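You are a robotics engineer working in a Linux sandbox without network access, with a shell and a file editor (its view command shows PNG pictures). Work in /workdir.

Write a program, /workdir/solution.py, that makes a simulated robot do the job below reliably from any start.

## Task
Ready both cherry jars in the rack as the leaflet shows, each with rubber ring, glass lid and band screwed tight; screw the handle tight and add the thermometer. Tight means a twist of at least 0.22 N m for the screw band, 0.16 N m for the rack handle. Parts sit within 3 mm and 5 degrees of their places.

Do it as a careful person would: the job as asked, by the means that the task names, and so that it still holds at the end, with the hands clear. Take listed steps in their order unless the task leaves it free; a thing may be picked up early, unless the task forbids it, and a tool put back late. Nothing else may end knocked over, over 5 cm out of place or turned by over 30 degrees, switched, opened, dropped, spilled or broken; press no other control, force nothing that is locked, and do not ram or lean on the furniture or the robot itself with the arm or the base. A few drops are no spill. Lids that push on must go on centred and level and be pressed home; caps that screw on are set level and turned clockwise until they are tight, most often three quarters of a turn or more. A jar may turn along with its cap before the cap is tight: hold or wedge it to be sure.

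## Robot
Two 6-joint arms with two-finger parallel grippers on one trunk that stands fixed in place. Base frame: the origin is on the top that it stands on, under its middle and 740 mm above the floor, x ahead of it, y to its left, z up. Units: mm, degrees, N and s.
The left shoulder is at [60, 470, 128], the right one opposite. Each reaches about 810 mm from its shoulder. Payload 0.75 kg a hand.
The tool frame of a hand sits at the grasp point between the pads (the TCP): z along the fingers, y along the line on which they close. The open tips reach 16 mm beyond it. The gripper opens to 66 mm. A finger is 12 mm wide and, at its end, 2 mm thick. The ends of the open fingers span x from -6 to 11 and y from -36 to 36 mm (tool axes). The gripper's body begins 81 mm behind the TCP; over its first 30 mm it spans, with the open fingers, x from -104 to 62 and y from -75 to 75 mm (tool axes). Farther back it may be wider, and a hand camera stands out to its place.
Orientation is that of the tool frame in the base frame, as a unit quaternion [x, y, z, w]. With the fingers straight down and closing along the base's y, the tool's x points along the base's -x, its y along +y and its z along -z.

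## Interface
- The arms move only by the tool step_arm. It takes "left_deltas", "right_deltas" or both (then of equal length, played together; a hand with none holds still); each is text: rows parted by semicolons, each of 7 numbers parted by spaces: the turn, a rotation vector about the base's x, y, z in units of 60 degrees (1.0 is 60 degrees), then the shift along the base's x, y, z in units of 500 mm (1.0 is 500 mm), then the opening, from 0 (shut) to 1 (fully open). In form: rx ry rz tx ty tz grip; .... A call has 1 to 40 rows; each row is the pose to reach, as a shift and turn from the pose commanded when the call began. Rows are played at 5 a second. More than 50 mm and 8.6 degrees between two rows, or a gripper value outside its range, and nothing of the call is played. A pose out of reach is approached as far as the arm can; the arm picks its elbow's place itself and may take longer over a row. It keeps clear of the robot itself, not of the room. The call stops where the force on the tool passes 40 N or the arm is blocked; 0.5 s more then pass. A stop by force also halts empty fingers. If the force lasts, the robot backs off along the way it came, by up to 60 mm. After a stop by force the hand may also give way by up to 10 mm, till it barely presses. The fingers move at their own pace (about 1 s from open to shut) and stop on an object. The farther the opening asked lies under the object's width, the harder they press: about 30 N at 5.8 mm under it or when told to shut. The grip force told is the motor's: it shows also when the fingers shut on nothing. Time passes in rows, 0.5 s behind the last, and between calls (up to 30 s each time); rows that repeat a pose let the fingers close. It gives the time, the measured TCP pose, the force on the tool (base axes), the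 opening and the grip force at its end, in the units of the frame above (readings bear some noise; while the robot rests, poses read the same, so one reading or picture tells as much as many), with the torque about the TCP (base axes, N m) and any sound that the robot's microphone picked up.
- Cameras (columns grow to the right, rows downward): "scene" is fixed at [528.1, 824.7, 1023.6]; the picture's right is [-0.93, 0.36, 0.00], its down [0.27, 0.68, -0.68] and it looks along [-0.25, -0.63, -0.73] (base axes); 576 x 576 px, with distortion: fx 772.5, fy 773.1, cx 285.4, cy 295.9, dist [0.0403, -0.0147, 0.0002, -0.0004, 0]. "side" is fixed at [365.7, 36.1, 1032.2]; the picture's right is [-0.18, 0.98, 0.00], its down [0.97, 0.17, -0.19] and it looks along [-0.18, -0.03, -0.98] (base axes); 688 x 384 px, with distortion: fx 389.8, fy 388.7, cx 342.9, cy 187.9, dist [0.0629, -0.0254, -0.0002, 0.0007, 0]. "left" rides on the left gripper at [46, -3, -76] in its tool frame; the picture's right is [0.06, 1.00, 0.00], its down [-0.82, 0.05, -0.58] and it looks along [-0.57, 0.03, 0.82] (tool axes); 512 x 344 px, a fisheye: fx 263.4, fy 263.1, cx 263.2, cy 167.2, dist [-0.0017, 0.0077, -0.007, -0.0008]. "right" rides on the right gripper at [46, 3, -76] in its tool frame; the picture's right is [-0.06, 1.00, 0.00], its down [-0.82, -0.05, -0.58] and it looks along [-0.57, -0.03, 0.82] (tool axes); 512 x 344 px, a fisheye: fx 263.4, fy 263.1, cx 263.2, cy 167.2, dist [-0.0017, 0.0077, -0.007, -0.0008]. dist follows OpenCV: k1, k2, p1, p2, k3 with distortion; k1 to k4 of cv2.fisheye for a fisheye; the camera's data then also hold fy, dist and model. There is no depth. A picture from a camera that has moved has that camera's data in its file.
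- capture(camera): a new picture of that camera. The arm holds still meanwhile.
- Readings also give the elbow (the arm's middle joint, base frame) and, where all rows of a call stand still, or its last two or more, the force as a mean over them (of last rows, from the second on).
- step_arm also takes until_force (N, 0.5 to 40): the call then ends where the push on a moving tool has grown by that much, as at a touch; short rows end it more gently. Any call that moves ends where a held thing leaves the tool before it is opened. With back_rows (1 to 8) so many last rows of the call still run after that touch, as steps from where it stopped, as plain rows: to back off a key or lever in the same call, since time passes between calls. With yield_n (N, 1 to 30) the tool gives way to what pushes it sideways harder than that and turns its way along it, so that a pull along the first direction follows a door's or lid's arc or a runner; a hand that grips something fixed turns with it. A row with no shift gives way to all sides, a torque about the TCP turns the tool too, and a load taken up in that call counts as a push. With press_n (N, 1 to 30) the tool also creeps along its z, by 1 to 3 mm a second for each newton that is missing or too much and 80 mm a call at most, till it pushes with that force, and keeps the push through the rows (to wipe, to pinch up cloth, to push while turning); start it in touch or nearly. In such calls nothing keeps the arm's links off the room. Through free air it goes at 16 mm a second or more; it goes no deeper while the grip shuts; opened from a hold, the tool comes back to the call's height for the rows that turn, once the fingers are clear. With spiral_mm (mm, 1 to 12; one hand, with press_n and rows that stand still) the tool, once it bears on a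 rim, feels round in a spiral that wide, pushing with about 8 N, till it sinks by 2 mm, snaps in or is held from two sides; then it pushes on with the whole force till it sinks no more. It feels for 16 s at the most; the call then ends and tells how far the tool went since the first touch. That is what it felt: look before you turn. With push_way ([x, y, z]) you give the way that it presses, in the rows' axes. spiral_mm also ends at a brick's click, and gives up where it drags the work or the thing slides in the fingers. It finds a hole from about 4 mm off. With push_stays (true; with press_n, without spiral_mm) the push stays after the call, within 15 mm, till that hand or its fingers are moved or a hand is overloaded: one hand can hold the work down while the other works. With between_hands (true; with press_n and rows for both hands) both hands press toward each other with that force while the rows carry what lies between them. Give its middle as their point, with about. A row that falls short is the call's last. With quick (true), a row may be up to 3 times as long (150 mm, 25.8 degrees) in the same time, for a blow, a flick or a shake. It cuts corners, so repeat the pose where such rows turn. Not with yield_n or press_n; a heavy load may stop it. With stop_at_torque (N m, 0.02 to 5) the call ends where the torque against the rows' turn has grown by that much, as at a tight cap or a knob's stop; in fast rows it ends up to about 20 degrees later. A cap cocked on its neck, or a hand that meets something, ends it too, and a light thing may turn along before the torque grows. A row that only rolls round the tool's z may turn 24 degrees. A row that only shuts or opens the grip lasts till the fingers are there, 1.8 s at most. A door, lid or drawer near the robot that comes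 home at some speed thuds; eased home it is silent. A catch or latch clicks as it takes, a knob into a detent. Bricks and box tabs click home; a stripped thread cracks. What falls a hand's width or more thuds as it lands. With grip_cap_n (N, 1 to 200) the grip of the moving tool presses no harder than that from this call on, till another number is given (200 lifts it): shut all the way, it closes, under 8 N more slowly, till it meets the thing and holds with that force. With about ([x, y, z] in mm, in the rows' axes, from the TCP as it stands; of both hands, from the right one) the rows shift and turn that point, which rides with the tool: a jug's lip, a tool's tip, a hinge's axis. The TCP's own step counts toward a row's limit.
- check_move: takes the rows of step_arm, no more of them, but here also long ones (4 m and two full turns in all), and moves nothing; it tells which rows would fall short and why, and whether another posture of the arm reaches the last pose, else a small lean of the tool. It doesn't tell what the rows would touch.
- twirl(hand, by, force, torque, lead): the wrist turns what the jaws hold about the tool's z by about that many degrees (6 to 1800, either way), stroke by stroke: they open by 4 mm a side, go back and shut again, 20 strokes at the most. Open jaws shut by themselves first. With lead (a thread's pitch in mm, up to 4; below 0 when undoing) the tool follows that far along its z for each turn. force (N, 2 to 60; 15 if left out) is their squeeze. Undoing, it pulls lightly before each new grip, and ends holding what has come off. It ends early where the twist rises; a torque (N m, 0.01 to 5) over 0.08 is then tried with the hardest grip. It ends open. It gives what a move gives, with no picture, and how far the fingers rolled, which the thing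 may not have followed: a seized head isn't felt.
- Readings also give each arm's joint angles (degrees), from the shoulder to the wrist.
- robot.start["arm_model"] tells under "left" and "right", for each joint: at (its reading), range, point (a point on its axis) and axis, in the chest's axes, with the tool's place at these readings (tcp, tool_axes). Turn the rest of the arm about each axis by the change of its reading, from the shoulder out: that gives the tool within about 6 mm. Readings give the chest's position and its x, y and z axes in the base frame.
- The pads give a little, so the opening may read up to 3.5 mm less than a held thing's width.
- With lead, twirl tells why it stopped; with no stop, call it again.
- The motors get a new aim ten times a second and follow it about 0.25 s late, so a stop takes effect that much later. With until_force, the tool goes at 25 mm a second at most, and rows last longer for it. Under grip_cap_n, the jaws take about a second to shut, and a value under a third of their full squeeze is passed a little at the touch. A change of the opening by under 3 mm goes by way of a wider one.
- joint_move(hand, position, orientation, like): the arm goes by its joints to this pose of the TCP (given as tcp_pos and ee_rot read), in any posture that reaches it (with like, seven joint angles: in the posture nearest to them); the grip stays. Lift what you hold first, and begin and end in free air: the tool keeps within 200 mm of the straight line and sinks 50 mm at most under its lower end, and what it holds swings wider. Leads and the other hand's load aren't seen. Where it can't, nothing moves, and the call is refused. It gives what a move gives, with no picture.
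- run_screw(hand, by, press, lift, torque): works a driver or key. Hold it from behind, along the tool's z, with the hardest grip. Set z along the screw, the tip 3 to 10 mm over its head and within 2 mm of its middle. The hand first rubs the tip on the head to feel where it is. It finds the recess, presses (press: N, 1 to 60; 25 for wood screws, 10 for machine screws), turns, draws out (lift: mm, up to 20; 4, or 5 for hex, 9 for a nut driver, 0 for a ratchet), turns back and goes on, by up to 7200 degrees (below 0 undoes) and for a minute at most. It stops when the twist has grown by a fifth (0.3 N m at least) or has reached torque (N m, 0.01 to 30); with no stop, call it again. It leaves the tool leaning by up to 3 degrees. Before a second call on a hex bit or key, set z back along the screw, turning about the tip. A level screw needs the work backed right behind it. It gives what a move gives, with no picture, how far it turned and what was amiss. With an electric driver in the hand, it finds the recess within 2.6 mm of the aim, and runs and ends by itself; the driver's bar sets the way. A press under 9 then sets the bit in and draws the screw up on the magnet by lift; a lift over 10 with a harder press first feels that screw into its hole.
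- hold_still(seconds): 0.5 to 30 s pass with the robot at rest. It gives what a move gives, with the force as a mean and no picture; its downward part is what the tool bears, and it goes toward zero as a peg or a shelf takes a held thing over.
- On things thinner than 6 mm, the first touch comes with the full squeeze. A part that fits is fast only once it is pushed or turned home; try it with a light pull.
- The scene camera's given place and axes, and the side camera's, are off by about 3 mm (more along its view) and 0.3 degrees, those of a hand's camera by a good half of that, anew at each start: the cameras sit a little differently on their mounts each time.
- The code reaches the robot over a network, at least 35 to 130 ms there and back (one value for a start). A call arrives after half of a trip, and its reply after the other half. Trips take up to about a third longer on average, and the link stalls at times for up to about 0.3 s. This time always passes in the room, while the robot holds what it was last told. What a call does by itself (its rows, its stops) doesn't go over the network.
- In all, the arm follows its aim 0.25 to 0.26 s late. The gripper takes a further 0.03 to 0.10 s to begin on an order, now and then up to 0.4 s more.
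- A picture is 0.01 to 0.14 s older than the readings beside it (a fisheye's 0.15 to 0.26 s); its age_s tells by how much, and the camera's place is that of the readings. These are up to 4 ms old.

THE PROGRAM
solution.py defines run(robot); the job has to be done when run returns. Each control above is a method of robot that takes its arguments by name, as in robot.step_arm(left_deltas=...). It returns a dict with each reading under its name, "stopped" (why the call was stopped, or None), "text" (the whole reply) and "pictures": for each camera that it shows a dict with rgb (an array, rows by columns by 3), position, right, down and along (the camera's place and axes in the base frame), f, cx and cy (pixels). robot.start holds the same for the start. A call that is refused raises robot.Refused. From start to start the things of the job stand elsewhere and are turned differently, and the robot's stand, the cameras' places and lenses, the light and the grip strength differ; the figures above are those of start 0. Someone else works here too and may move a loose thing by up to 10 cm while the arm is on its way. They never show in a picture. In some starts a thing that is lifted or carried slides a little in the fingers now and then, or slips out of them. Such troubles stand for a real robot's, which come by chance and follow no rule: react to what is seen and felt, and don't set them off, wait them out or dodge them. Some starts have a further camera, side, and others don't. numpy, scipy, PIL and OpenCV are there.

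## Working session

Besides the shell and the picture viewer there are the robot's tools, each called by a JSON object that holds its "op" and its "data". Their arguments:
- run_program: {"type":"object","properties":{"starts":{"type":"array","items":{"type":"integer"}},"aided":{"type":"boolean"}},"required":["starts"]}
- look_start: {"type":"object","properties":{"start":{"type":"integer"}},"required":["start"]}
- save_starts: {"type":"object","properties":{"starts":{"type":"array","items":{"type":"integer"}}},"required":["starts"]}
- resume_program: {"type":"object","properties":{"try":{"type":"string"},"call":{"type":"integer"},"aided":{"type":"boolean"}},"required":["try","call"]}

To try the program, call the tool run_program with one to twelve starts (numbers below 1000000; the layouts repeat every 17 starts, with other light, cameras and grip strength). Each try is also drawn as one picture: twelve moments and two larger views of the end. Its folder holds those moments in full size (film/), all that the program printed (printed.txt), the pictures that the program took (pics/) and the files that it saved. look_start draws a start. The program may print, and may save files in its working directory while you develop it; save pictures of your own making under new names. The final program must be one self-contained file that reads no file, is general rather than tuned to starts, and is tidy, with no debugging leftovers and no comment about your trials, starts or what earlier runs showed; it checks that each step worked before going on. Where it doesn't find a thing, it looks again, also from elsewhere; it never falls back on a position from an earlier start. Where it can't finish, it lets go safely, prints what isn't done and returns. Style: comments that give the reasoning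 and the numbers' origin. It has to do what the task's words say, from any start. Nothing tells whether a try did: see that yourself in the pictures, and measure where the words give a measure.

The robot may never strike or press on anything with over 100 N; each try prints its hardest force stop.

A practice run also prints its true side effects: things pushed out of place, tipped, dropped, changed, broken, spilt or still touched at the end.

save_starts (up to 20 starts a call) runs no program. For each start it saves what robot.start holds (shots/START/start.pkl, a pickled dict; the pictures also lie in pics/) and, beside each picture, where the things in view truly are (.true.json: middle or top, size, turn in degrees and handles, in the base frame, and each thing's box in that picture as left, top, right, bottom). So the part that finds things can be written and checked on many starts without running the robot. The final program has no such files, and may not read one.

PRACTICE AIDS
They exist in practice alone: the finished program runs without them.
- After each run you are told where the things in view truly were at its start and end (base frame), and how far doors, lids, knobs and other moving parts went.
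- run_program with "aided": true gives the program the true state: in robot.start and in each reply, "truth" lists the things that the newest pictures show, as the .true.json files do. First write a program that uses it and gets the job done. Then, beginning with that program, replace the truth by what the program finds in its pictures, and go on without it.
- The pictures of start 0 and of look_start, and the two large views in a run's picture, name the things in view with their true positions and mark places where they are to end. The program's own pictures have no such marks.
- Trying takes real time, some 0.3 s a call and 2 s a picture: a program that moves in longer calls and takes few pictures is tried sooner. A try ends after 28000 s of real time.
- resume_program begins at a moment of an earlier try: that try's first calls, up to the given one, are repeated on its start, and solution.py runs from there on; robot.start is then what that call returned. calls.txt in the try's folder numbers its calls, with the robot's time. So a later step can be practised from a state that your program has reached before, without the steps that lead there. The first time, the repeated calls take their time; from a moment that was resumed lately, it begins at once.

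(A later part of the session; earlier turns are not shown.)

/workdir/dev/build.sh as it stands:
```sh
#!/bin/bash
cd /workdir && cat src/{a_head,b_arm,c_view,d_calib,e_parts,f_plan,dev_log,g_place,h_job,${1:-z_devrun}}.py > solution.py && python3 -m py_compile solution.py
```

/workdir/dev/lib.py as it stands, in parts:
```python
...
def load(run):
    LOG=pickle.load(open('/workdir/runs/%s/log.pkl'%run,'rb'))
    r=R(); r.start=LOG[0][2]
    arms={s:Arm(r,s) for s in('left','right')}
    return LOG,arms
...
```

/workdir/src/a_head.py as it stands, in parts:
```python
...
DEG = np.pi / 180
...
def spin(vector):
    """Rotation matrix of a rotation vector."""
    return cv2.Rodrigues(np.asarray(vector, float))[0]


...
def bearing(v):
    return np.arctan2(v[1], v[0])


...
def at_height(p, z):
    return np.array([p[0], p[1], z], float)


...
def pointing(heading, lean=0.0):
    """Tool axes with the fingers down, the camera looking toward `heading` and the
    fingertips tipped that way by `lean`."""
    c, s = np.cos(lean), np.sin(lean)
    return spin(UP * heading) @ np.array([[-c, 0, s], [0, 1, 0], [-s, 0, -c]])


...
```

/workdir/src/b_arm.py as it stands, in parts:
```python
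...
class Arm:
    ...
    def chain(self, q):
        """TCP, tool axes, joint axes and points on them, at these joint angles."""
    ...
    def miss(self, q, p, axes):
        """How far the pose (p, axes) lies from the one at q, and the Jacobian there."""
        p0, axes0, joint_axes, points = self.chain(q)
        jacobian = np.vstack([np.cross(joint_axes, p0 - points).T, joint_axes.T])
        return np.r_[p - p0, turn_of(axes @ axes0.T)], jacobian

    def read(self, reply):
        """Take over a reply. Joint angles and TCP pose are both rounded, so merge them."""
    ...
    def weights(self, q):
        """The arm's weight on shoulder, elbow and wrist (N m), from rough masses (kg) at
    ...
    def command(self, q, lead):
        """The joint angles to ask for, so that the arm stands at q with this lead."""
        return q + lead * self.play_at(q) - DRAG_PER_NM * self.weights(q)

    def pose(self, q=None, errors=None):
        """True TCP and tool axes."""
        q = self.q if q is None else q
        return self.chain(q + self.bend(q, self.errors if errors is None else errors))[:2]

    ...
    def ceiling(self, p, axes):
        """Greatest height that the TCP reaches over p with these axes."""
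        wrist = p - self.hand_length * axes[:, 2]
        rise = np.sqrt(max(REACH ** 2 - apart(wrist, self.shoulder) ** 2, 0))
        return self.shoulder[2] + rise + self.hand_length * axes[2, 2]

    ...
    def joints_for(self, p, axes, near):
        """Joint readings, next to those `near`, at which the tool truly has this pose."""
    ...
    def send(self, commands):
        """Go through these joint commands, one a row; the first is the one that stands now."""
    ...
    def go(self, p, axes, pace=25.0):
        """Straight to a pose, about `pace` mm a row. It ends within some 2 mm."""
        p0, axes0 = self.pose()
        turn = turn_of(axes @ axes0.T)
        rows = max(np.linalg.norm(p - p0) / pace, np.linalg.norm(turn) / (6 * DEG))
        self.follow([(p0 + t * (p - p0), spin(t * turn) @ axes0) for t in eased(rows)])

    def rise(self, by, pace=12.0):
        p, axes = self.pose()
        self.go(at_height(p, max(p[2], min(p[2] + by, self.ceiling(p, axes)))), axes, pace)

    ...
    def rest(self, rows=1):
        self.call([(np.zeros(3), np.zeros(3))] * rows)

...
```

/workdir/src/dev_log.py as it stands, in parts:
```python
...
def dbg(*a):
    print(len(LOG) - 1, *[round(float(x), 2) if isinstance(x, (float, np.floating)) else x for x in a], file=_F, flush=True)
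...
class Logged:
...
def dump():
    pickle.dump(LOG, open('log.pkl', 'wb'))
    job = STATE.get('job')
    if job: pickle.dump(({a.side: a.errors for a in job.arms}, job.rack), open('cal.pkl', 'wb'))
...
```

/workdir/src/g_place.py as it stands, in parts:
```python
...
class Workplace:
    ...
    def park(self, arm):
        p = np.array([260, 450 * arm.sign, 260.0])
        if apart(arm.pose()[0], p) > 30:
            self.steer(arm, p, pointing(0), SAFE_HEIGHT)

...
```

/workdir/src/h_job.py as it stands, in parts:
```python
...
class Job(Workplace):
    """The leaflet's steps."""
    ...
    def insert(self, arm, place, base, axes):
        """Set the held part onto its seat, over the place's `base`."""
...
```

```bash
cd /workdir && for s in 10 13 16; do echo "== $s"; awk '/===== rubber ring/{f=1} f{print} /TROUBLE/{if(f)exit}' runs/015_start$s/dev.txt | awk '/locate jar/&&!n{print;n=1} /in hand/{g=1} g{print}' | cut -c1-170 | head -18; done; echo == 15;  awk '/===== rubber ring second/{f=1} f{print}' runs/015_start15/dev.txt | awk '/locate jar/&&!n{print;n=1} /in hand/{g=1} g{print}' | cut -c1-170 | head -36
```

```text
== 10
201 locate jar [-0.39 -0.8  -1.02] 1.0 ('off', array([ 2.1,  2.8, -1. ]), [8.0, 114.0], 'tilt', 0)
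224 in hand [ 4.42  0.34 11.5 ] [0.55 0.34 0.02] top [0.55 0.38 0.02] tilt 0.6 0.95 ('off', array([ 2.5,  2.9, -0.1]), [127.0, 131.0], 'tilt', 0)
224 locate jar [-1.31  5.29  6.83] 0.71 ('off', array([0.7, 8.1, 6.8]), [8.0, 114.0], 'tilt', 0)
225    lower [ 0.44 -0.59  6.84] owed -2.0 [-1.   5.6 -3.2]
226    lower [ 0.38 -1.65  7.24] owed 1.6 [ 1.7 -8.3  2.1]
227    lower [ 0.   -1.19  2.18] owed -2.0 [ 1.2 -4.8  1. ]
228    lower [-0.8   0.22 -0.07] owed -2.0 [ 0.9 -9.   2.1]
229    lower [-0.75  0.56  0.91] owed -2.0 [  1.2 -13.6   6.1]
230    lower [-1.28  1.39  1.08] owed -0.7 [ 1.2 -4.3  0. ]
231    lower [-0.43  0.9   1.81] owed 1.6 [-0.4  1.2 -0.5]
232    lower [-0.23  0.21  1.76] owed 3.3 [ 1.1 -6.   2.8]
233    lower [-0.32 -0.15  1.49] owed 4.6 [ 1.6 -9.   4.4]
234    lower [ 0.02 -0.27  1.25] owed 5.8 [ 1.6 -5.9  4.1]
235    lower [-0.07 -1.22  0.74] owed 6.4 [ 1.3 -6.5  5. ]
236    lower [ 0.04 -1.34 -0.95] owed 4.8 [ 0.4 -0.9  0.8]
237    lower [ 0.17 -1.5   4.2 ] owed 2.9 [ 1.2 -8.4  6.5]
238    lower [ 0.6  -1.99  4.28] owed 6.0 [ 2.1 -8.3 10. ]
239    lower [ 0.8  -1.96  4.09] owed 8.8 [ 1.9 -7.2 11.1]
== 13
193 locate jar [ 0.74  1.56 -2.68] 0.63 ('off', array([-0.5,  1.7, -2.7]), [8.0, 114.0], 'tilt', 0)
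216 in hand [ 5.64 -0.24 12.94] [ 0.13 -0.24 -0.94] top [ 0.15 -0.1  -0.94] tilt 2.83 0.94 ('off', array([-0.8, -0.3,  1.1]), [125.0, 132.0], 'tilt', 2)
216 locate jar [-0.36 -1.7  -0.1 ] 0.5 ('off', array([-0.8,  0. , -0.1]), [8.0, 114.0], 'tilt', 0)
218    lower [ 0.39 -1.45  9.49] owed 2.9 [-2.3 -9.3 -3.4]
219    lower [ 0.26 -0.52 10.02] owed 6.7 [-0.2  1.6  0.9]
220 inserted rubber ring [ 0.2   0.02 22.19] ([213.0, 172.0, 125.0], [123.0, 128.0], 1, 137.0)
224 in hand [ 5.6  -0.27 13.09] [-0.04 -0.02  0.14] top [-0.04 -0.02  0.14] tilt 3.0 0.93 ('off', array([-1. , -0.6, -0.1]), [124.0, 131.0], 'tilt', 2)
224 locate jar [-1.36 -5.14  3.59] 0.53 ('off', array([-1.8, -3.4,  3.6]), [8.0, 114.0], 'tilt', 0)
225    lower [-0.44 -0.95  1.76] owed -2.0 [ 1.9 13.1  3. ]
226    lower [-0.49 -0.62  3.33] owed 2.1 [-1.6 -8.  -2.9]
227    lower [-0.49 -0.53  3.76] owed 5.6 [0.4 2.3 1.4]
228    lower [ 0.12  0.66 -1.84] owed 0.2 [1.8 9.1 2.4]
229    lower [-0.02  0.49  3.72] owed 2.3 [0.2 5.2 2.3]
230    lower [-0.35  0.55  1.53] owed 2.1 [ 2.3 13.4  8. ]
231    lower [-0.29  0.79  0.72] owed 2.4 [ 2.9 13.3  8.4]
232    lower [-0.25  0.88  0.7 ] owed 3.3 [ 2.2 12.   9. ]
233    lower [-0.22  0.96  0.69] owed 4.2 [ 1.9 11.9  7.1]
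234    lower [0.03 1.19 5.96] owed 3.1 [1.4 8.  3.1]
== 16
214 locate jar [ 0.67  1.11 -2.04] 0.97 ('off', array([ 3.3,  0.7, -2. ]), [8.0, 114.0], 'tilt', 0)
238 in hand [ 3.38  0.07 12.31] [-0.05  0.07  0.18] top [-0.05  0.1   0.18] tilt 0.23 0.91 ('off', array([ 2.7,  0.1, -0.8]), [128.0, 132.0], 'tilt', 0)
238 locate jar [-0.59 -3.44  2.37] 0.74 ('off', array([ 2.7, -2.8,  2.4]), [8.0, 114.0], 'tilt', 0)
239    lower [ 1.57  3.06 12.  ] owed 1.1 [0.3 3.5 1.4]
240    lower [-0.61  0.41  8.14] owed -1.7 [0.5 7.2 3.3]
241    lower [-0.49  0.11  7.92] owed 1.0 [0.4 5.3 1.8]
242    lower [-0.38 -0.27  4.11] owed -1.7 [0.5 5.7 3.2]
243    lower [ 0.01 -0.49  0.02] owed -2.0 [-0.5  5.4  1.7]
244    lower [ 1.27 -0.48  5.64] owed 2.4 [-0.8 -6.3 -0.8]
245    lower [1.19 0.69 5.3 ] owed 4.9 [1.2 7.3 5.5]
246    lower [0.37 0.86 1.32] owed 1.9 [0.2 7.9 4.4]
247    lower [ 0.49  1.2  -0.99] owed -0.1 [ 1.8 15.   9.3]
248    lower [0.59 1.2  4.31] owed 3.1 [ 0.1 -5.9 -0.8]
249    lower [0.6  1.57 4.19] owed 6.0 [1.2 6.1 4.4]
250    lower [0.73 2.6  3.69] owed 8.2 [ 0.4 11.2 12. ]
251 inserted rubber ring [0.5  1.03 4.7 ] ([131.0, 109.0, 111.0], [102.0, 120.0], 12, 142.0)
257 in hand [ 2.74  0.18 11.01] [-0.64  0.11 -1.3 ] top [ 0.02  0.07 -1.36] tilt 12.86 0.95 ('off', array([ 2.7,  0.2, -1.1]), [125.0, 144.0], 'tilt', 13)
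257 locate jar [-1.05  1.03 -0.44] 0.49 ('off', array([ 2.2,  2.7, -0.4]), [8.0, 114.0], 'tilt', 0)
== 15
252 locate jar [-0.32 -0.98 -0.65] 1.0 ('off', array([ 1.5,  1.1, -0.6]), [8.0, 114.0], 'tilt', 0)
274 in hand [ 3.39 -0.08 13.61] [-0.14 -0.08  0.95] top [-0.04 -0.08  0.95] tilt 1.97 1.0 ('off', array([ 1.1,  2. , -1.1]), [125.0, 129.0], 'tilt', 0)
274 locate jar [-0.03  0.2  -0.6 ] 1.0 ('off', array([ 1.4,  1.3, -0.6]), [8.0, 114.0], 'tilt', 0)
276    lower [ 0.87 -0.49 11.68] owed -0.5 [0.3 1.8 3.4]
277    lower [ 0.15  0.05 10.25] owed 0.4 [-0.6 -1.   3.5]
278    lower [0.09 0.33 7.21] owed -1.2 [0.  1.2 3.8]
279    lower [0.17 0.08 3.93] owed -2.0 [0.3 1.  2.8]
280    lower [-0.06 -0.06  0.91] owed -2.0 [0.8 0.9 3.2]
281    lower [-0.23 -0.3  -0.06] owed -2.0 [-0.3  0.8  3.4]
282    lower [-0.28 -0.23  3.37] owed -0.9 [-0.1 -1.9  1.2]
283    lower [0.17 1.12 0.88] owed -1.7 [ 0.  -0.2  2.6]
284    lower [0.17 1.1  0.62] owed -1.0 [-0.4  0.7  3.3]
285    lower [0.78 3.82 3.37] owed -0.7 [-0.9 -1.7  4. ]
286    lower [0.97 3.76 2.21] owed 0.5 [ 0.2 -1.   6.1]
287    lower [1.09 3.42 1.91] owed 2.1 [ 1.1  3.6 13.8]
288    lower [1.   2.93 1.9 ] owed 3.9 [ 0.2  1.3 13.3]
289    lower [0.82 2.63 1.74] owed 5.5 [ 0.8  4.6 17.9]
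290    lower [0.71 2.47 1.78] owed 7.3 [ 0.   0.  14.1]
291 inserted rubber ring [0.29 0.89 2.73] ([146.0, -103.0, 110.0], [103.0, 117.0], 9, 130.0)
293 in hand [ 4.58 -0.03  9.58] [ 1.19  0.06 -4.04] top [ 1.18  0.02 -4.04] tilt 1.35 0.75 ('off', array([1.5, 2.1, 2.1]), [103.0, 117.0], 'tilt', 9)
297 in hand [ 4.76 -0.09 12.59] [ 0.17 -0.07  3.02] top [-0.25 -0.04  3.03] tilt 8.25 0.92 ('off', array([ 0.8,  2.2, -0.6]), [120.0, 134.0], 'tilt', 9)
297 locate jar [-0.6  -0.16 -1.3 ] 0.86 ('off', array([ 0.9,  1.9, -1.3]), [8.0, 114.0], 'tilt', 0)
299    lower [ 0.49  1.83 10.19] owed 0.7 [0.  0.1 3.6]
300    lower [ 0.23 -0.14  7.01] owed -1.0 [0.4 0.9 3. ]
301    lower [ 0.32 -0.5   3.86] owed -2.0 [-0.5  0.1  2.7]
302    lower [ 0.06 -0.58  1.15] owed -2.0 [0.9 0.5 2.7]
303    lower [-0.05  0.12 -0.67] owed -2.0 [0.4 1.3 3.9]
304    lower [-0.31  0.91  2.96] owed -0.5 [-0.4  1.2  2.6]
305    lower [-0.23  0.39  0.92] owed -1.0 [0.8 1.1 3.2]
306    lower [-0.04  0.67  0.08] owed -1.2 [-0.1 -0.5  3.1]
307    lower [-0.23  0.32  3.71] owed 0.6 [0.2 0.2 2.5]
308    lower [0.29 1.25 3.42] owed 3.2 [-0.7  1.1 12.6]
309    lower [0.54 2.13 3.33] owed 6.0 [ 0.7  1.  17.8]
310    lower [0.69 2.27 3.29] owed 8.9 [ 0.6 -1.6 21.4]
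311 inserted rubber ring [0.59 2.14 4.15] ([146.0, -101.0, 110.0], [107.0, 114.0], 2, 129.0)
315 in hand [ 4.86 -0.04 12.35] [ 0.11  0.05 -0.24] top [-0.07  0.04 -0.21] tilt 3.41 0.93 ('off', array([ 0.6,  1.6, -0.3]), [126.0, 134.0], 'tilt', 4)
```

```bash
cd /workdir && cat dev/track5.py | head -40; sed -n 1,12p runs/015_start15/calls.txt | cut -c1-200; python3 - <<'E'
import pickle
L=pickle.load(open('/workdir/runs/015_start15/log.pkl','rb'))
print(L[284][1]); print(L[284][2]['text'])
print(L[0][2]['arm_model']['right'])
E
```

```text
import sys; sys.path.insert(0,'/workdir/dev')
from lib import *
LOG,arms=load(sys.argv[1]); s='right'; a=arms[s]
p=a.chain(a.q)[0]+[-.7,-1.5,8]; Rc=pointing(0)@spin(np.array([-.38,-.2,0])*DEG); qp=a.q; qcp=a.q; zp=0
for i,(n,k,o) in enumerate(LOG[1:],1):
    if s+'_deltas' not in k: continue
    a.read(o); rows=k[s+'_deltas'].split(';'); v=np.array(rows[-1].split(),float)
    p=p+v[3:6]*500; Rc=spin(v[:3]*60*DEG)@Rc; qc=a.joints_for(p,Rc,a.q); z=a.pose()[0][2]
    J=[1,2,4]
    print(i,len(rows),'q',(a.q/DEG)[J].round(1),'dcmd',((qc-qcp)/DEG)[J],'dq',((a.q-qp)/DEG)[J],'lead',((qc-a.q)/DEG)[J],'dz %.1f'%(z-zp),'M%.1f'%a.weights(a.q)[1]); qp=a.q; qcp=qc; zp=z
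1 4.0 s step_arm
2 7.4 s step_arm
3 11.6 s step_arm
4 12.8 s step_arm
5 12.8 s capture
6 15.1 s step_arm
7 16.2 s step_arm
8 16.3 s capture
9 19.1 s step_arm
10 20.3 s step_arm
11 20.3 s capture
12 23.1 s step_arm
{'right_deltas': '-0.000631 0.000100 0.000001 -0.000042 -0.000263 -0.000697 0.000000;-0.001262 0.000199 0.000001 -0.000083 -0.000528 -0.001393 0.000000;-0.001893 0.000299 0.000002 -0.000125 -0.000793 -0.002089 0.000000'}
t: 386.4
left_tcp_pos: [258.5, 443.0, 261.2]
left_ee_rot: [0.003, 1.0, -0.029, 0.004]
left_contact_force: [0.3, -0.2, -1.3]
left_wrist_torque: [-0.01, 0.01, -0.01]
left_opening: 65.9
left_finger_force: 0.1
left_joint angles: [4.5, -30.2, 0.0, 111.9, 3.3, 97.6, 4.6]
left_elbow: [-38.9, 477.9, 417.0]
right_tcp_pos: [149.7, -95.4, 124.4]
right_ee_rot: [-0.596, 0.803, -0.022, -0.012]
right_contact_force: [-0.4, 0.7, 3.3]
right_wrist_torque: [-0.23, 0.0, 0.03]
right_opening: 46.4
right_finger_force: 9.9
right_joint angles: [77.1, 9.5, 0.0, 97.9, -1.1, 75.3, 4.2]
right_elbow: [84.1, -364.1, 413.9]
right joints allow a turn about the tool's z of: [170.0, -180.0]
chest position: [0.2, 0.2, 128.0]
chest axes: [[1.0, 0.0, 0.0], [0.0, 1.0, 0.0], [0.0, 0.0, 1.0]]
{'at': [49.36, 3.73, 0.0, 69.15, 0.03, 107.6, 49.2], 'range': [[-175.0, 175.0], [-104.0, 70.0], [0.0, 0.0], [2.0, 178.0], [-175.0, 175.0], [-105.0, 126.0], [-175.0, 175.0]], 'point': [[60.0, -470.0, -48.0], [60.0, -470.0, 0.0], [60.0, -470.0, 0.0], [111.4, -410.1, 295.5], [235.9, -265.0, 354.4], [298.1, -192.5, 383.8], [297.5, -193.1, 279.1]], 'axis': [[0.0, 0.0, 1.0], [-0.7589, 0.6513, 0.0], [0.0, 0.0, 0.0], [-0.7589, 0.6513, 0.0], [0.6224, 0.7252, 0.2943], [-0.759, 0.6511, 0.0005], [-0.0059, -0.0061, -1.0]], 'slides': [False, False, False, False, False, False, False], 'tcp': [297.0, -193.7, 184.1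], 'tool_axes': [[-1.0, -0.0023, 0.0051], [-0.0023, 1.0, -0.0061], [-0.0051, -0.0061, -1.0]]}
```

```bash
cd /workdir && cat > dev/jt.py <<'E'
# exact command track: per call final command and reading, in joint space
import sys; sys.path.insert(0,'/workdir/dev')
from lib import *
def track(run,s,d0=(-.7,-1.5,8),r0=(-.38,-.2,0)):
    LOG,arms=load(run); a=arms[s]
    p=a.chain(a.q)[0]+d0; Rc=spin(np.array(r0)*DEG)@a.chain(a.q)[1]; qc=a.q.copy(); out=[]
    for i,(n,k,o) in enumerate(LOG[1:],1):
        if s+'_deltas' not in k: continue
        a.read(o); rows=[np.array(r.split(),float) for r in k[s+'_deltas'].split(';')]; path=[]
        for v in rows:
            try: qc=a.joints_for(p+v[3:6]*500,spin(v[:3]*60*DEG)@Rc,qc)
            except Trouble: return a,out
            path.append(qc)
        p=p+v[3:6]*500; Rc=spin(v[:3]*60*DEG)@Rc
        _,J=a.miss(a.q,p,Rc); tau=J.T@np.r_[a.force/1000,a.torque*0]+J[3:].T@a.torque
        out.append(dict(i=i,path=np.array(path),qc=qc,q=a.q.copy(),tau=tau,w=a.weights(a.q),op=a.opening,t=o['t'],F=a.force))
        if o['stopped']: break
    return a,out
if __name__=='__main__':
    a,T=track(sys.argv[1],sys.argv[2]); lo,hi=int(sys.argv[3]),int(sys.argv[4])
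    for b,c in zip(T,T[1:]):
        if lo<=c['i']<=hi:
            J=[0,1,2,3,4]
            f=lambda v:' '.join('%5.2f'%x for x in v)
            print(c['i'],'%2d'%len(c['path']),'dcmd',f(np.clip((c['qc']-b['qc'])/DEG,-9.9,9.9)[J]),'| dq',f(np.clip((c['q']-b['q'])/DEG,-9.9,9.9)[J]),'| e',f(((c['qc']-c['q'])/DEG)[J]),'| tau',f(c['tau'][J]))
E
python3 dev/jt.py 015_start15 right 250 312
```

```text
250  2 dcmd -0.38  2.77  2.27 -0.46 -3.45 | dq -0.21  0.88  2.27 -0.28 -3.53 | e  0.41  0.37 -0.76 -1.21  0.65 | tau  0.15 -0.96 -0.68  0.09  0.19
251  3 dcmd -0.00  0.00 -0.00 -0.00  0.00 | dq -0.00  0.04  0.08 -0.03 -0.06 | e  0.41  0.33 -0.84 -1.18  0.72 | tau  0.07 -0.99 -1.07  0.07 -0.07
253  1 dcmd -0.06 -2.33 -2.10  0.39  1.86 | dq -0.17 -0.53 -1.08  0.13  1.32 | e  0.53 -1.48 -1.86 -0.92  1.26 | tau  0.11  1.64  1.06  0.06 -0.31
254 11 dcmd -9.90 -9.90  9.90  0.00 -2.94 | dq -9.90 -9.90  9.90  0.27 -2.24 | e  0.42 -1.44 -0.42 -1.18  0.56 | tau -0.05  0.37 -1.42 -0.08 -1.32
255  4 dcmd -0.37  4.18  5.37 -0.26 -7.94 | dq -0.64  2.57  5.23 -0.03 -7.61 | e  0.69  0.17 -0.28 -1.42  0.23 | tau  0.28 -0.86 -0.77  0.23  0.11
256  3 dcmd -0.00  0.00 -0.00 -0.00  0.00 | dq -0.02  0.03  0.06 -0.01 -0.08 | e  0.71  0.14 -0.34 -1.41  0.31 | tau -0.01 -1.00 -0.80  0.06  0.18
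258  4 dcmd  0.04  5.79  6.00 -0.26 -9.90 | dq  0.12  5.40  6.36 -0.40 -9.90 | e  0.62  0.54 -0.71 -1.27  0.91 | tau  0.17 -0.75 -0.98  0.02 -0.12
259  3 dcmd  0.00  0.00 -0.00 -0.00 -0.00 | dq  0.01  0.03  0.09  0.01 -0.09 | e  0.62  0.50 -0.80 -1.27  1.00 | tau  0.03 -0.85 -0.72 -0.01  0.10
261  3 dcmd -0.00  0.60  0.20 -0.05 -1.18 | dq -0.00  0.83  0.04 -0.01 -1.12 | e  0.62  0.27 -0.64 -1.31  0.94 | tau  0.24 -0.91 -0.99  0.07 -0.05
262  3 dcmd  0.00  0.42  0.29 -0.02 -0.68 | dq -0.01  0.51  0.31 -0.03 -0.81 | e  0.63  0.18 -0.66 -1.30  1.07 | tau  0.12 -0.72 -0.48  0.02  0.21
263  3 dcmd -0.00  0.57 -0.19  0.07 -0.23 | dq  0.07  0.29  0.06  0.01 -0.40 | e  0.56  0.45 -0.91 -1.24  1.24 | tau -0.05 -0.80 -0.70 -0.05  0.08
264  3 dcmd -0.00  0.36  0.23 -0.00 -0.12 | dq -0.03  0.65  0.20  0.07 -0.17 | e  0.59  0.17 -0.89 -1.31  1.29 | tau -0.24 -0.28  0.54 -0.06  0.34
265  3 dcmd  0.00  0.37  0.22 -0.03 -0.54 | dq  0.02  0.39 -0.00 -0.07 -0.22 | e  0.57  0.15 -0.67 -1.26  0.97 | tau -0.06 -0.95 -0.95  0.00 -0.01
266  3 dcmd  0.00  0.20  0.11 -0.01 -0.25 | dq  0.01  0.05  0.20  0.01 -0.31 | e  0.56  0.30 -0.76 -1.29  1.03 | tau -0.12 -0.98 -1.20 -0.03 -0.18
267  2 dcmd  0.00 -0.00 -0.00  0.00  0.00 | dq -0.01  0.08  0.32 -0.00 -0.38 | e  0.56  0.22 -1.07 -1.28  1.41 | tau -0.16 -2.18 -2.04 -0.09 -0.15
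268  2 dcmd  0.00  0.00 -0.00  0.00  0.00 | dq  0.01  0.00  0.02  0.00 -0.07 | e  0.56  0.21 -1.10 -1.29  1.48 | tau  0.06 -2.05 -1.70 -0.00  0.05
269  5 dcmd  0.00 -4.58 -2.95  0.03  5.30 | dq  0.07 -2.96 -2.30 -0.12  5.00 | e  0.48 -1.41 -1.75 -1.13  1.79 | tau  0.31  1.51  1.21  0.20 -0.08
270  9 dcmd -0.12 -7.88 -9.90  0.55  9.90 | dq -0.09 -8.22 -9.90  0.38  9.90 | e  0.46 -1.07 -1.71 -0.96  1.25 | tau -0.13  1.42  1.00 -0.17 -0.36
271 12 dcmd  9.90  9.90 -9.90 -0.52  1.78 | dq  9.90  9.90 -9.90 -0.29  1.88 | e  0.77  0.34 -1.59 -1.20  1.15 | tau  0.03  0.65  2.60 -0.00  1.32
272  2 dcmd  0.09  0.67  2.82  0.51 -2.79 | dq  0.35  0.65  2.22  0.30 -2.70 | e  0.50  0.37 -0.99 -0.99  1.06 | tau -0.13 -0.57 -0.15 -0.11  0.21
273  3 dcmd  0.00  0.00 -0.00 -0.00  0.00 | dq  0.05  0.15 -0.02  0.01 -0.01 | e  0.45  0.21 -0.97 -1.00  1.07 | tau -0.07 -0.78 -0.01  0.02  0.38
275  2 dcmd -0.67  1.32 -3.37  0.02  3.46 | dq -0.71  1.07 -2.46  0.10  3.09 | e  0.50  0.46 -1.87 -1.08  1.44 | tau  0.38  0.65  2.64  0.23  1.35
276  3 dcmd  0.00  0.03  1.09  0.47 -0.49 | dq  0.01  0.18  0.22  0.31 -0.14 | e  0.49  0.31 -1.01 -0.92  1.09 | tau  0.08 -1.13 -1.30 -0.05 -0.18
277  3 dcmd -0.00  0.14  0.40  0.20 -0.60 | dq -0.05  0.20  0.02  0.32 -0.12 | e  0.54  0.24 -0.62 -1.04  0.61 | tau  0.16 -1.14 -0.46  0.00  0.47
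278  3 dcmd -0.00  0.14  0.40  0.03 -0.52 | dq  0.02  0.17  0.37  0.01 -0.59 | e  0.53  0.21 -0.60 -1.02  0.67 | tau  0.11 -1.27 -1.21  0.02 -0.02
279  3 dcmd  0.00  0.14  0.40 -0.00 -0.47 | dq -0.02  0.12  0.49 -0.01 -0.62 | e  0.54  0.24 -0.69 -1.01  0.82 | tau  0.02 -0.89 -0.89 -0.09 -0.00
280  3 dcmd -0.00  0.15  0.39  0.03 -0.51 | dq  0.04  0.10  0.47 -0.01 -0.61 | e  0.50  0.29 -0.76 -0.97  0.92 | tau -0.19 -1.01 -0.98 -0.20  0.03
281  3 dcmd  0.00  0.06  0.14 -0.01 -0.21 | dq  0.01  0.02  0.17  0.01 -0.17 | e  0.49  0.33 -0.80 -0.99  0.88 | tau  0.20 -1.08 -0.93  0.01  0.11
282  3 dcmd -0.00  0.16 -0.01 -0.01 -0.54 | dq  0.01  0.37  0.02  0.01 -0.07 | e  0.48  0.12 -0.82 -1.00  0.41 | tau -0.12 -0.29  0.37 -0.10  0.55
283  3 dcmd -0.00  0.16  0.37 -0.00 -0.52 | dq -0.00  0.32  0.05 -0.02 -0.47 | e  0.49 -0.05 -0.50 -0.99  0.36 | tau -0.02 -0.77 -0.43 -0.05  0.29
284  3 dcmd -0.00  0.06  0.13 -0.01 -0.08 | dq -0.00  0.03  0.01  0.00 -0.02 | e  0.49 -0.02 -0.38 -0.99  0.30 | tau  0.24 -1.05 -0.86  0.04  0.14
285  3 dcmd -0.00  0.51 -0.40 -0.01 -0.53 | dq -0.06  0.35 -0.01  0.12 -0.77 | e  0.54  0.14 -0.78 -1.13  0.54 | tau  0.21 -1.35 -0.38  0.03  0.60
286  3 dcmd  0.00  0.16  0.36 -0.01 -0.11 | dq -0.05  0.05  0.17  0.04 -0.24 | e  0.59  0.25 -0.59 -1.17  0.67 | tau -0.16 -2.48 -1.54 -0.12  0.12
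287  3 dcmd  0.00  0.12  0.25  0.02  0.04 | dq  0.01 -0.01  0.07 -0.06 -0.03 | e  0.58  0.38 -0.41 -1.09  0.73 | tau -0.13 -5.18 -4.73 -0.26 -0.44
288  3 dcmd  0.00  0.10  0.22  0.03  0.02 | dq -0.00 -0.04  0.06 -0.00  0.04 | e  0.59  0.53 -0.25 -1.05  0.70 | tau  0.01 -5.17 -4.08 -0.32 -0.16
289  3 dcmd -0.00  0.10  0.22  0.03 -0.09 | dq  0.01 -0.11  0.19  0.01 -0.17 | e  0.58  0.75 -0.22 -1.03  0.78 | tau  0.09 -6.72 -6.09 -0.29 -0.55
290  3 dcmd  0.00  0.10  0.21  0.01 -0.14 | dq  0.06 -0.06  0.07 -0.09 -0.05 | e  0.52  0.91 -0.09 -0.93  0.69 | tau -0.01 -5.57 -4.03 -0.33 -0.01
291  3 dcmd -0.00 -0.25 -0.53  0.01  0.78 | dq  0.03  0.03 -0.05 -0.05  0.51 | e  0.48  0.62 -0.56 -0.87  0.96 | tau -0.09 -2.47 -1.21 -0.19  0.24
292  3 dcmd -0.00  0.00 -0.00  0.00  0.00 | dq -0.02  0.04 -0.05  0.03  0.10 | e  0.50  0.58 -0.51 -0.89  0.86 | tau -0.36 -2.80 -1.09 -0.30  0.54
294  6 dcmd  0.01 -3.35 -3.67 -0.02  3.82 | dq  0.03 -0.95 -2.82  0.23  3.60 | e  0.48 -1.81 -1.37 -1.14  1.08 | tau -0.10  1.76  1.04 -0.08 -0.36
295  1 dcmd  0.75 -0.18  1.90 -1.15 -1.33 | dq  0.56 -0.09  0.80 -1.13 -0.77 | e  0.67 -1.90 -0.27 -1.17  0.52 | tau  0.04  0.20 -2.22  0.06 -1.50
296  3 dcmd  0.00  0.00 -0.00 -0.00  0.00 | dq  0.02 -0.03  0.04 -0.03 -0.02 | e  0.65 -1.87 -0.31 -1.13  0.54 | tau -0.05  0.31 -1.90  0.01 -1.33
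298  2 dcmd -0.41 -5.53  6.85  0.36 -9.49 | dq -0.19 -5.61  6.85  0.35 -9.24 | e  0.43 -1.79 -0.31 -1.12  0.29 | tau  0.70 -0.02 -2.13  0.27 -1.31
299  3 dcmd -0.01  1.99  0.11 -0.02 -0.72 | dq -0.08 -0.01  0.37  0.11 -1.24 | e  0.50  0.21 -0.56 -1.25  0.81 | tau  0.01 -1.18 -0.93 -0.10  0.11
300  3 dcmd -0.00  0.16  0.40  0.02 -0.15 | dq -0.03  0.11  0.46 -0.00 -0.12 | e  0.53  0.25 -0.63 -1.23  0.79 | tau -0.08 -0.96 -1.01 -0.01 -0.07
301  3 dcmd -0.00  0.16  0.39  0.05 -0.57 | dq -0.01  0.13  0.46 -0.02 -0.58 | e  0.54  0.29 -0.70 -1.16  0.80 | tau  0.19 -0.83 -0.62  0.08  0.15
302  3 dcmd -0.00  0.17  0.38  0.08 -0.65 | dq  0.03  0.17  0.33  0.01 -0.45 | e  0.51  0.29 -0.65 -1.09  0.60 | tau -0.31 -0.81 -0.80 -0.12  0.03
303  3 dcmd -0.00  0.07  0.16  0.03 -0.35 | dq  0.05  0.25  0.05 -0.02 -0.26 | e  0.46  0.11 -0.53 -1.03  0.50 | tau -0.07 -1.33 -1.42 -0.01 -0.18
304  3 dcmd  0.00  0.10  0.33 -0.01 -0.55 | dq  0.01  0.07  0.41  0.10 -0.80 | e  0.44  0.14 -0.62 -1.14  0.75 | tau  0.23 -0.84 -0.95  0.06 -0.11
305  3 dcmd  0.00  0.16  0.33 -0.05 -0.42 | dq -0.05  0.04  0.36  0.04 -0.40 | e  0.49  0.25 -0.65 -1.23  0.73 | tau -0.20 -1.07 -1.18 -0.12 -0.15
306  3 dcmd -0.00  0.07  0.13 -0.00 -0.20 | dq -0.01  0.08  0.07 -0.01 -0.20 | e  0.51  0.24 -0.58 -1.23  0.73 | tau -0.02 -1.01 -0.61 -0.07  0.22
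307  3 dcmd  0.00 -0.03  0.37 -0.02 -0.55 | dq  0.01  0.03  0.28  0.01 -0.32 | e  0.50  0.18 -0.49 -1.25  0.49 | tau -0.02 -0.78 -0.65 -0.10  0.08
308  3 dcmd  0.00  0.19  0.36 -0.01 -0.55 | dq -0.04  0.01  0.06 -0.01 -0.37 | e  0.53  0.36 -0.19 -1.25  0.31 | tau  0.32 -4.52 -3.79  0.05 -0.14
309  3 dcmd  0.00  0.19  0.36 -0.01 -0.55 | dq  0.00 -0.08  0.14 -0.01 -0.46 | e  0.53  0.62  0.02 -1.25  0.22 | tau -0.19 -6.44 -5.35 -0.24 -0.22
310  3 dcmd  0.00  0.19  0.35 -0.01 -0.49 | dq -0.02 -0.15  0.23  0.01 -0.37 | e  0.56  0.96  0.15 -1.28  0.10 | tau -0.36 -7.74 -5.63 -0.32  0.25
311  3 dcmd -0.00 -0.34 -0.64  0.02  0.98 | dq  0.01 -0.03  0.03  0.00 -0.01 | e  0.55  0.65 -0.53 -1.26  1.09 | tau -0.20 -4.55 -3.01 -0.28  0.07
312  6 dcmd  0.01 -3.63 -3.25 -0.00  3.69 | dq -0.03 -1.25 -2.32  0.10  3.60 | e  0.59 -1.72 -1.46 -1.36  1.18 | tau -0.08  1.48  1.22 -0.04 -0.03
```

```bash
cd /workdir && cat > src/x7.py <<'E'


def run(robot):
    robot = Logged(robot)
    job = Job(robot)
    arm, other = job.arms[1], job.arms[0]
    job.park(other)
    rk = [t for t in robot.start['truth'] if t['name'] == 'boiler rack'][0]['centre']
    def line(tag):
        dbg(tag, 'p', arm.pose()[0] - p0, 'q', (arm.q - q0) / DEG, 'F', arm.force, 'T', arm.torque)
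    for name, p, lean in (('mid', np.array([rk[0], rk[1] - 60, 135.]), 0), ('far', np.array([rk[0], 120, 125.]), 12), ('near', np.array([150, -220, 235.]), 0)):
        axes = pointing(bearing(p - arm.shoulder), lean * DEG)
        p[2] = min(p[2], arm.ceiling(p, axes))
        top = at_height(p, min(240, arm.ceiling(p, axes)))
        if name == 'near':
            m = np.array([rk[0], rk[1] - 60, 250.]); arm.go(m, axes)
        arm.go(top, axes); arm.go(p, axes, 10); arm.rest(3)
        p0, q0 = arm.pose()[0], arm.q
        dbg('=====', name, p0, q0 / DEG, arm.lead)
        for joint, size, count in ((4, .05, 14), (4, -.05, 22), (3, .05, 12), (3, -.05, 16), (1, .15, 24), (1, -.15, 22), (1, .3, 12)):
            dbg('== joint', joint, size)
            for k in range(count):
                c = arm.command(arm.q, np.zeros(6)); step = np.zeros(6); step[joint] = size * DEG
                arm.send(np.linspace(c, c + step, 3))
                line(k)
        arm.rise(30)
    dump()
E
dev/build.sh x7
```

```text
(no output)
```

{"op": "run_program", "data": {"starts": [2], "aided": true}}

```text
start 2: the program ran to its end; ended at 399 s after 380 calls; force stops 0; side effects: none; picture: runs/016_start2/film.png
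truly, at the start (base frame, mm): boiler rack middle [186.0, -18.0, 22.0], turned 91.0 degrees; open jar of cherries middle [92.0, -213.0, 53.0], turned 92.0 degrees; rubber ring middle [280.0, -291.0, 18.0], turned 71.0 degrees; glass lid middle [324.0, 61.0, 6.0], turned 115.0 degrees; open jar of cherries middle [181.0, -301.0, 53.0], turned 117.0 degrees; rubber ring middle [306.0, -215.0, 18.0], turned 71.0 degrees; glass lid middle [343.0, 183.0, 6.0], turned 65.0 degrees; bottling thermometer middle [61.0, 310.0, 82.0], turned 72.0 degrees; screw band middle [158.0, 179.0, 14.0], turned 86.0 degrees; screw band middle [242.0, 204.0, 14.0], turned 119.0 degrees; rack handle middle [37.0, 234.0, 88.0], turned 72.0 degrees; ring board middle [293.0, -253.0, 8.0], turned 71.0 degrees; handle holder middle [49.0, 272.0, 20.0], turned 72.0 degrees
truly, at the end (base frame, mm): boiler rack middle [186.0, -18.0, 22.0], turned 91.0 degrees; open jar of cherries middle [92.0, -213.0, 53.0], turned 92.0 degrees; rubber ring middle [280.0, -291.0, 18.0], turned 71.0 degrees; glass lid middle [324.0, 61.0, 6.0], turned 115.0 degrees; open jar of cherries middle [181.0, -301.0, 53.0], turned 117.0 degrees; rubber ring middle [306.0, -215.0, 18.0], turned 71.0 degrees; glass lid middle [343.0, 183.0, 6.0], turned 65.0 degrees; bottling thermometer middle [61.0, 310.0, 82.0], turned 72.0 degrees; screw band middle [158.0, 179.0, 14.0], turned 86.0 degrees; screw band middle [242.0, 204.0, 14.0], turned 119.0 degrees; rack handle middle [37.0, 234.0, 88.0], turned 72.0 degrees; ring board middle [293.0, -253.0, 8.0], turned 71.0 degrees; handle holder middle [49.0, 272.0, 20.0], turned 72.0 degrees; leaflet middle [-174.0, -33.0, 133.0], turned 88.0 degrees
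```

```bash
cd /workdir && python3 - <<'E'
import re,numpy as np
np.set_printoptions(precision=2,suppress=True,linewidth=230)
cur=None;blocks=[]
for l in open('runs/016_start2/dev.txt'):
    if '=====' in l: print(l.strip()); blocks.append((l,[])); continue
    if '== joint' in l: cur=[int(l.split()[3]),float(l.split()[4]),[]]; blocks[-1][1].append(cur); continue
    m=re.findall(r'\[([^\]]*)\]',l)
    if len(m)==4: cur[2].append(np.hstack([np.array(x.split(),float) for x in m]))
for h,bs in blocks:
    print(h.strip()); last=np.zeros(15)
    for j,s,rows in bs:
        r=np.array(rows); d=r-last; last=r[-1]
        print(' joint',j,s)
        if j==1:
            print('   dz',d[:,2].round(1)); print('   dx',d[:,0].round(1)); print('   dy',d[:,1].round(1)); print('   Fz',r[:,11].round(1)); print('   dq3,5',d[-1,3:9])
        else:
            print('   dx' if j==3 else '   dy',d[:,0 if j==3 else 1].round(1), 'end',d[-1,:3].round(1))
E
```

```text
4 ===== mid [186.42 -78.33 132.81] [72.24 12.31 92.37 -0.33 75.57 -0.02] [-1.55  1.    1.    1.   -1.    0.11]
130 ===== far [187.58 121.69 113.19] [77.82 48.62 36.28  0.   82.98 -0.21] [-1.    1.   -1.    1.16 -0.68 -1.  ]
257 ===== near [ 149.87 -220.19  234.72] [ 70.19 -17.68 107.22  -0.01  90.51  -0.02] [-1.08 -1.    1.    1.12 -1.   -1.02]
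4 ===== mid [186.42 -78.33 132.81] [72.24 12.31 92.37 -0.33 75.57 -0.02] [-1.55  1.    1.    1.   -1.    0.11]
 joint 4 0.05
   dy [-0.1 -0.3 -0.6 -0.8 -0.9 -1.4 -1.6 -2.2 -2.7 -2.8 -2.8 -2.8 -3.1 -4. ] end [-0.4 -4.  -3.3]
 joint 4 -0.05
   dy [-0.1 -0.1 -0.   0.1  0.2  0.5  0.5  0.6  0.8  0.9  1.   1.3  1.5  1.7  2.   2.   2.1  2.2  2.2  4.5  4.6  4.4] end [ 1.4  4.4 -0.2]
 joint 3 0.05
   dx [-0.2 -0.2 -0.2 -0.1 -0.1 -0.2 -0.3 -0.3 -1.5 -1.5 -1.5 -1.5] end [-1.5 -0.2 -0.3]
 joint 3 -0.05
   dx [-0.  -0.1  0.   0.   0.3  0.3  0.4  0.4  0.9  0.9  1.1  1.2  1.4  1.4  1.8  2. ] end [ 2.   0.  -0.3]
 joint 1 0.15
   dz [ -0.   -0.2  -0.7  -0.9  -1.   -3.3  -3.6  -4.1  -5.5  -6.4  -8.   -9.5 -10.  -10.6 -12.3 -12.8 -15.7 -15.8 -16.  -18.3 -19.1 -20.  -23.  -23. ]
   dx [0.4 0.6 1.1 1.  1.  0.9 0.9 0.8 0.8 0.7 0.6 0.6 0.6 0.7 0.6 0.6 0.5 0.4 0.5 0.5 0.5 0.6 0.4 0.5]
   dy [-0.5  0.   0.4  0.3  0.4  0.3  0.2  0.3 -0.2 -0.2 -0.4 -0.6 -0.4  0.4 -0.2 -0.2 -0.2 -0.2 -0.  -0.4 -0.4 -0.3 -0.9 -0.7]
   Fz [ 1.2  3.1  1.3  1.8  3.1  1.7  1.6  1.9  1.5  1.6  0.3  0.6  2.   1.   1.1  2.5 -0.3  1.2  2.8  1.1  2.8  2.2 -0.8  0.2]
   dq3,5 [ 0.04  3.02  0.23 -0.29 -0.35 -0.29]
 joint 1 -0.15
   dz [ 0.   0.   0.  -0.1  0.   0.   0.1  0.4  0.5  0.4  0.5  0.8  0.8  0.9  1.2  1.5  2.1  5.5  5.7  5.7  6.5  9.3]
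   dx [ 0.1 -0.1 -0.3 -0.3 -0.3 -0.1  0.  -0.2 -0.1 -0.1 -0.1  0.2  0.9  0.8  0.  -0.1 -0.1  0.1  0.1  0.   0.2  0.4]
   dy [ 0.1 -0.3 -0.2 -0.2 -0.2  0.2  0.1 -0.6 -0.3 -0.3 -0.2 -0.4  0.  -0.1 -0.6 -0.4 -0.2  0.3  0.3 -0.3 -0.3 -0.2]
   Fz [ 0.2 -1.7 -0.5  1.1 -1.3  0.2 -2.8 -1.7  0.3 -1.3 -1.  -0.5 -0.4 -2.2 -2.4 -2.1 -3.3 -2.2 -2.8 -3.4 -2.8 -0.8]
   dq3,5 [-0.01 -1.3   0.02 -0.11  0.11  0.1 ]
 joint 1 0.3
   dz [ -0.    0.1   0.2  -0.2  -0.2   0.2   0.2  -1.8  -6.2  -7.4  -9.2 -12.1]
   dx [ 0.2  0.1  0.1  0.1 -0.  -0.1 -0.1 -0.3 -0.3 -0.4 -0.6 -0.4]
   dy [ 0.8  0.3  0.   0.4  0.5 -0.6 -0.5  0.4  0.3  0.  -0.8 -0.3]
   Fz [ 0.  -1.7  1.1  0.9  0.3 -1.2  0.5  2.5  0.3  0.  -0.2 -0.4]
   dq3,5 [ 0.08  1.73 -0.07 -0.1   0.05 -0.01]
130 ===== far [187.58 121.69 113.19] [77.82 48.62 36.28  0.   82.98 -0.21] [-1.    1.   -1.    1.16 -0.68 -1.  ]
 joint 4 0.05
   dy [ 0.1  0.1 -0.   0.1  0.1  0.1 -0.1  0.  -0.4 -0.7 -0.7 -0.7 -0.9 -1.9] end [ 1.2 -1.9 -4.9]
 joint 4 -0.05
   dy [-0.5 -0.5  0.3  0.4  0.4  0.6  0.8  1.6  1.6  1.5  1.4  1.4  1.6  1.6  1.3  2.2  3.1  3.1  2.9  3.4  3.6  3.7] end [0.7 3.7 3.2]
 joint 3 0.05
   dx [-0.1 -0.1 -0.2 -0.2 -0.3 -1.4 -1.4 -1.4 -1.4 -1.4 -1.5 -1.6] end [-1.6  0.4 -2.4]
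 joint 3 -0.05
   dx [-0.1 -0.1 -0.1 -0.3 -0.3 -0.3 -0.2 -0.2 -0.1 -0.1  0.   0.1  1.5  1.5  1.5  1.6] end [ 1.6  0.  -0.6]
 joint 1 0.15
   dz [ -0.2  -3.5  -0.9  -0.9  -5.   -4.9  -4.9  -4.8  -9.9 -10.5 -13.2 -13.6 -15.2 -15.4 -19.4 -19.6 -22.8 -24.4 -25.7 -28.4 -29.5 -30.3 -32.6 -32.5]
   dx [0.1 0.3 0.1 0.1 1.1 1.1 0.9 0.9 0.8 1.3 1.3 1.2 0.6 0.6 0.8 0.9 0.7 0.1 0.6 0.1 0.8 0.8 0.7 0.1]
   dy [ 0.3 -0.2 -0.2 -0.1 -0.7 -0.6 -0.4  0.3 -0.5 -0.5 -0.1 -0.  -0.3 -0.3 -1.2 -0.5 -0.8 -1.6 -0.6 -0.8 -0.8 -0.2 -0.5 -0.9]
   Fz [ 3.3  1.  -1.5 -0.3 -0.6 -2.4 -1.1  1.2  3.3  0.2  3.4  3.  -1.4  1.4  0.2  1.4  3.2 -1.6 -3.1  3.2  2.2  2.5  1.6  1.9]
   dq3,5 [-0.01  3.75 -1.31 -0.06  0.76  0.01]
 joint 1 -0.15
   dz [-0.3 -2.1 -4.4 -4.3 -3.2  0.5 -4.9 -4.1  0.7 -2.2 -1.7  2.   2.3 -3.  -2.5  0.5  2.8  3.3  3.6  8.4 11.7 12.5]
   dx [0.1 0.2 0.1 0.  0.  0.2 0.6 0.7 0.7 0.8 0.7 0.7 0.7 0.2 0.2 0.2 0.1 0.5 0.5 0.6 0.5 1.3]
   dy [-0.1 -0.4 -0.1 -0.8 -1.3 -0.8 -0.8 -1.3 -0.6 -0.  -0.6 -0.2 -0.1 -0.3 -0.2 -0.2 -0.2  0.6  0.9  0.9  1.4  2. ]
   Fz [ 0.8  2.4 -0.2 -1.4 -3.  -0.2  2.2 -3.7 -2.1  0.7 -4.1 -3.9 -0.2  1.3 -1.8 -4.  -4.   1.5 -2.2 -3.6 -2.6 -1.6]
   dq3,5 [ 0.01 -0.61 -1.1  -0.25  0.51 -0.04]
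 joint 1 0.3
   dz [ -3.7  -4.8  -5.8  -5.1  -6.1  -8.8  -5.2  -6.5  -6.4 -10.3 -13.1 -16.6]
   dx [-0.1 -0.5 -0.3 -0.5 -0.6 -1.7 -1.5 -1.3 -0.3 -1.  -0.7 -1. ]
   dy [-0.2 -0.8 -0.8 -1.6 -1.2 -1.5 -1.3 -0.5 -1.6 -0.8 -0.8 -2. ]
   Fz [ 0.9 -0.5  0.5 -0.7  1.4 -1.  -0.1  2.1  0.6 -2.1  2.6 -2.2]
   dq3,5 [ 0.01  1.19  0.73  0.12 -0.34  0.02]
257 ===== near [ 149.87 -220.19  234.72] [ 70.19 -17.68 107.22  -0.01  90.51  -0.02] [-1.08 -1.    1.    1.12 -1.   -1.02]
 joint 4 0.05
   dy [-0.3 -0.4 -0.6 -0.8 -1.4 -1.6 -1.9 -2.  -2.2 -3.  -3.1 -3.2 -3.2 -4.1] end [-0.5 -4.1  0.8]
 joint 4 -0.05
   dy [-0.3 -0.3 -0.4 -0.4 -0.4 -0.4 -0.2 -0.2  0.2  0.3  0.3  0.8  0.8  0.8  0.8  0.9  1.9  1.9  1.9  2.   2.   2.1] end [0.8 2.1 1.3]
 joint 3 0.05
   dx [ 0.   0.1  0.1  0.1  0.  -0.3 -0.2 -0.2 -0.1 -0.6 -0.6 -0.6] end [-0.6  1.2  0.7]
 joint 3 -0.05
   dx [-0.8 -0.8 -0.8 -0.8 -0.8 -0.4  0.2  0.3  0.4  0.7  0.6  0.6  0.9  1.1  1.2  1.8] end [ 1.8 -0.6  0. ]
 joint 1 0.15
   dz [ -0.   -0.   -0.1  -0.1  -0.7  -0.8  -2.1  -2.4  -3.4  -3.9  -5.3  -5.4  -6.1  -6.2  -8.1  -8.5  -9.1  -9.4 -10.6 -10.9 -11.  -12.7 -13.3 -13.5]
   dx [0.1 0.2 0.2 0.2 0.2 0.2 0.2 0.3 0.5 0.7 0.8 0.9 1.  1.  1.1 1.3 1.4 1.5 1.6 1.7 1.8 2.  2.  1.9]
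   dy [0.4 0.4 0.4 0.3 0.3 0.4 0.7 0.8 1.4 1.7 2.1 2.1 2.5 2.6 3.1 3.7 3.7 3.7 4.3 4.5 4.4 4.8 4.9 5. ]
   Fz [ 2.3 -1.   0.4  1.6 -0.9  0.6 -0.2 -0.3  0.4 -0.4 -0.2  0.6  0.9  2.1 -0.9  0.7  0.6  0.5  1.5 -0.3  0.1 -1.8 -1.4  0.1]
   dq3,5 [ 0.08  2.85  0.04 -0.12 -0.13  0.03]
 joint 1 -0.15
   dz [-0.1 -0.1 -0.1 -0.  -0.   0.1  0.2  0.3  0.4  0.5  0.6  0.9  1.7  1.7  1.8  2.7  4.   5.7  5.8  5.8  7.6  7.7]
   dx [ 0.  -0.  -0.3 -0.4 -0.2 -0.4 -0.4 -0.5 -0.5 -0.5 -0.5 -0.4 -0.5 -0.5 -0.5 -0.6 -0.6 -1.  -1.  -1.  -1.4 -1.4]
   dy [ 0.   0.1  0.1  0.3 -0.1  0.   0.1  0.2  0.   0.1  0.1  0.2  0.4  0.4  0.4 -0.1 -0.4 -1.4 -1.4 -1.5 -2.  -2.1]
   Fz [ 0.3 -0.9 -0.9 -1.5  0.7 -2.5 -2.1 -1.3  0.4 -1.  -2.1 -1.5  1.5 -1.1 -1.  -1.1 -0.1  1.9  1.7 -0.5  1.1 -1.5]
   dq3,5 [ 0.11 -1.56 -0.08  0.02  0.02  0.1 ]
 joint 1 0.3
   dz [ 0.1  0.2  0.3  0.3  0.3 -1.  -2.2 -3.5 -5.2 -6.8 -8.4 -9.2]
   dx [ 0.  -0.5 -0.1  0.  -0.   0.2  0.4  0.7  1.   1.2  1.3  1.5]
   dy [ 0.  -0.  -0.3 -0.3 -0.3 -0.1  0.6  0.8  1.7  2.2  2.9  3. ]
   Fz [ 2.  -0.4 -1.5  0.7  1.  -0.3 -0.4  0.3  0.1  0.7  0.5  0.6]
   dq3,5 [ 0.08  1.99 -0.02 -0.21  0.05  0.09]
```

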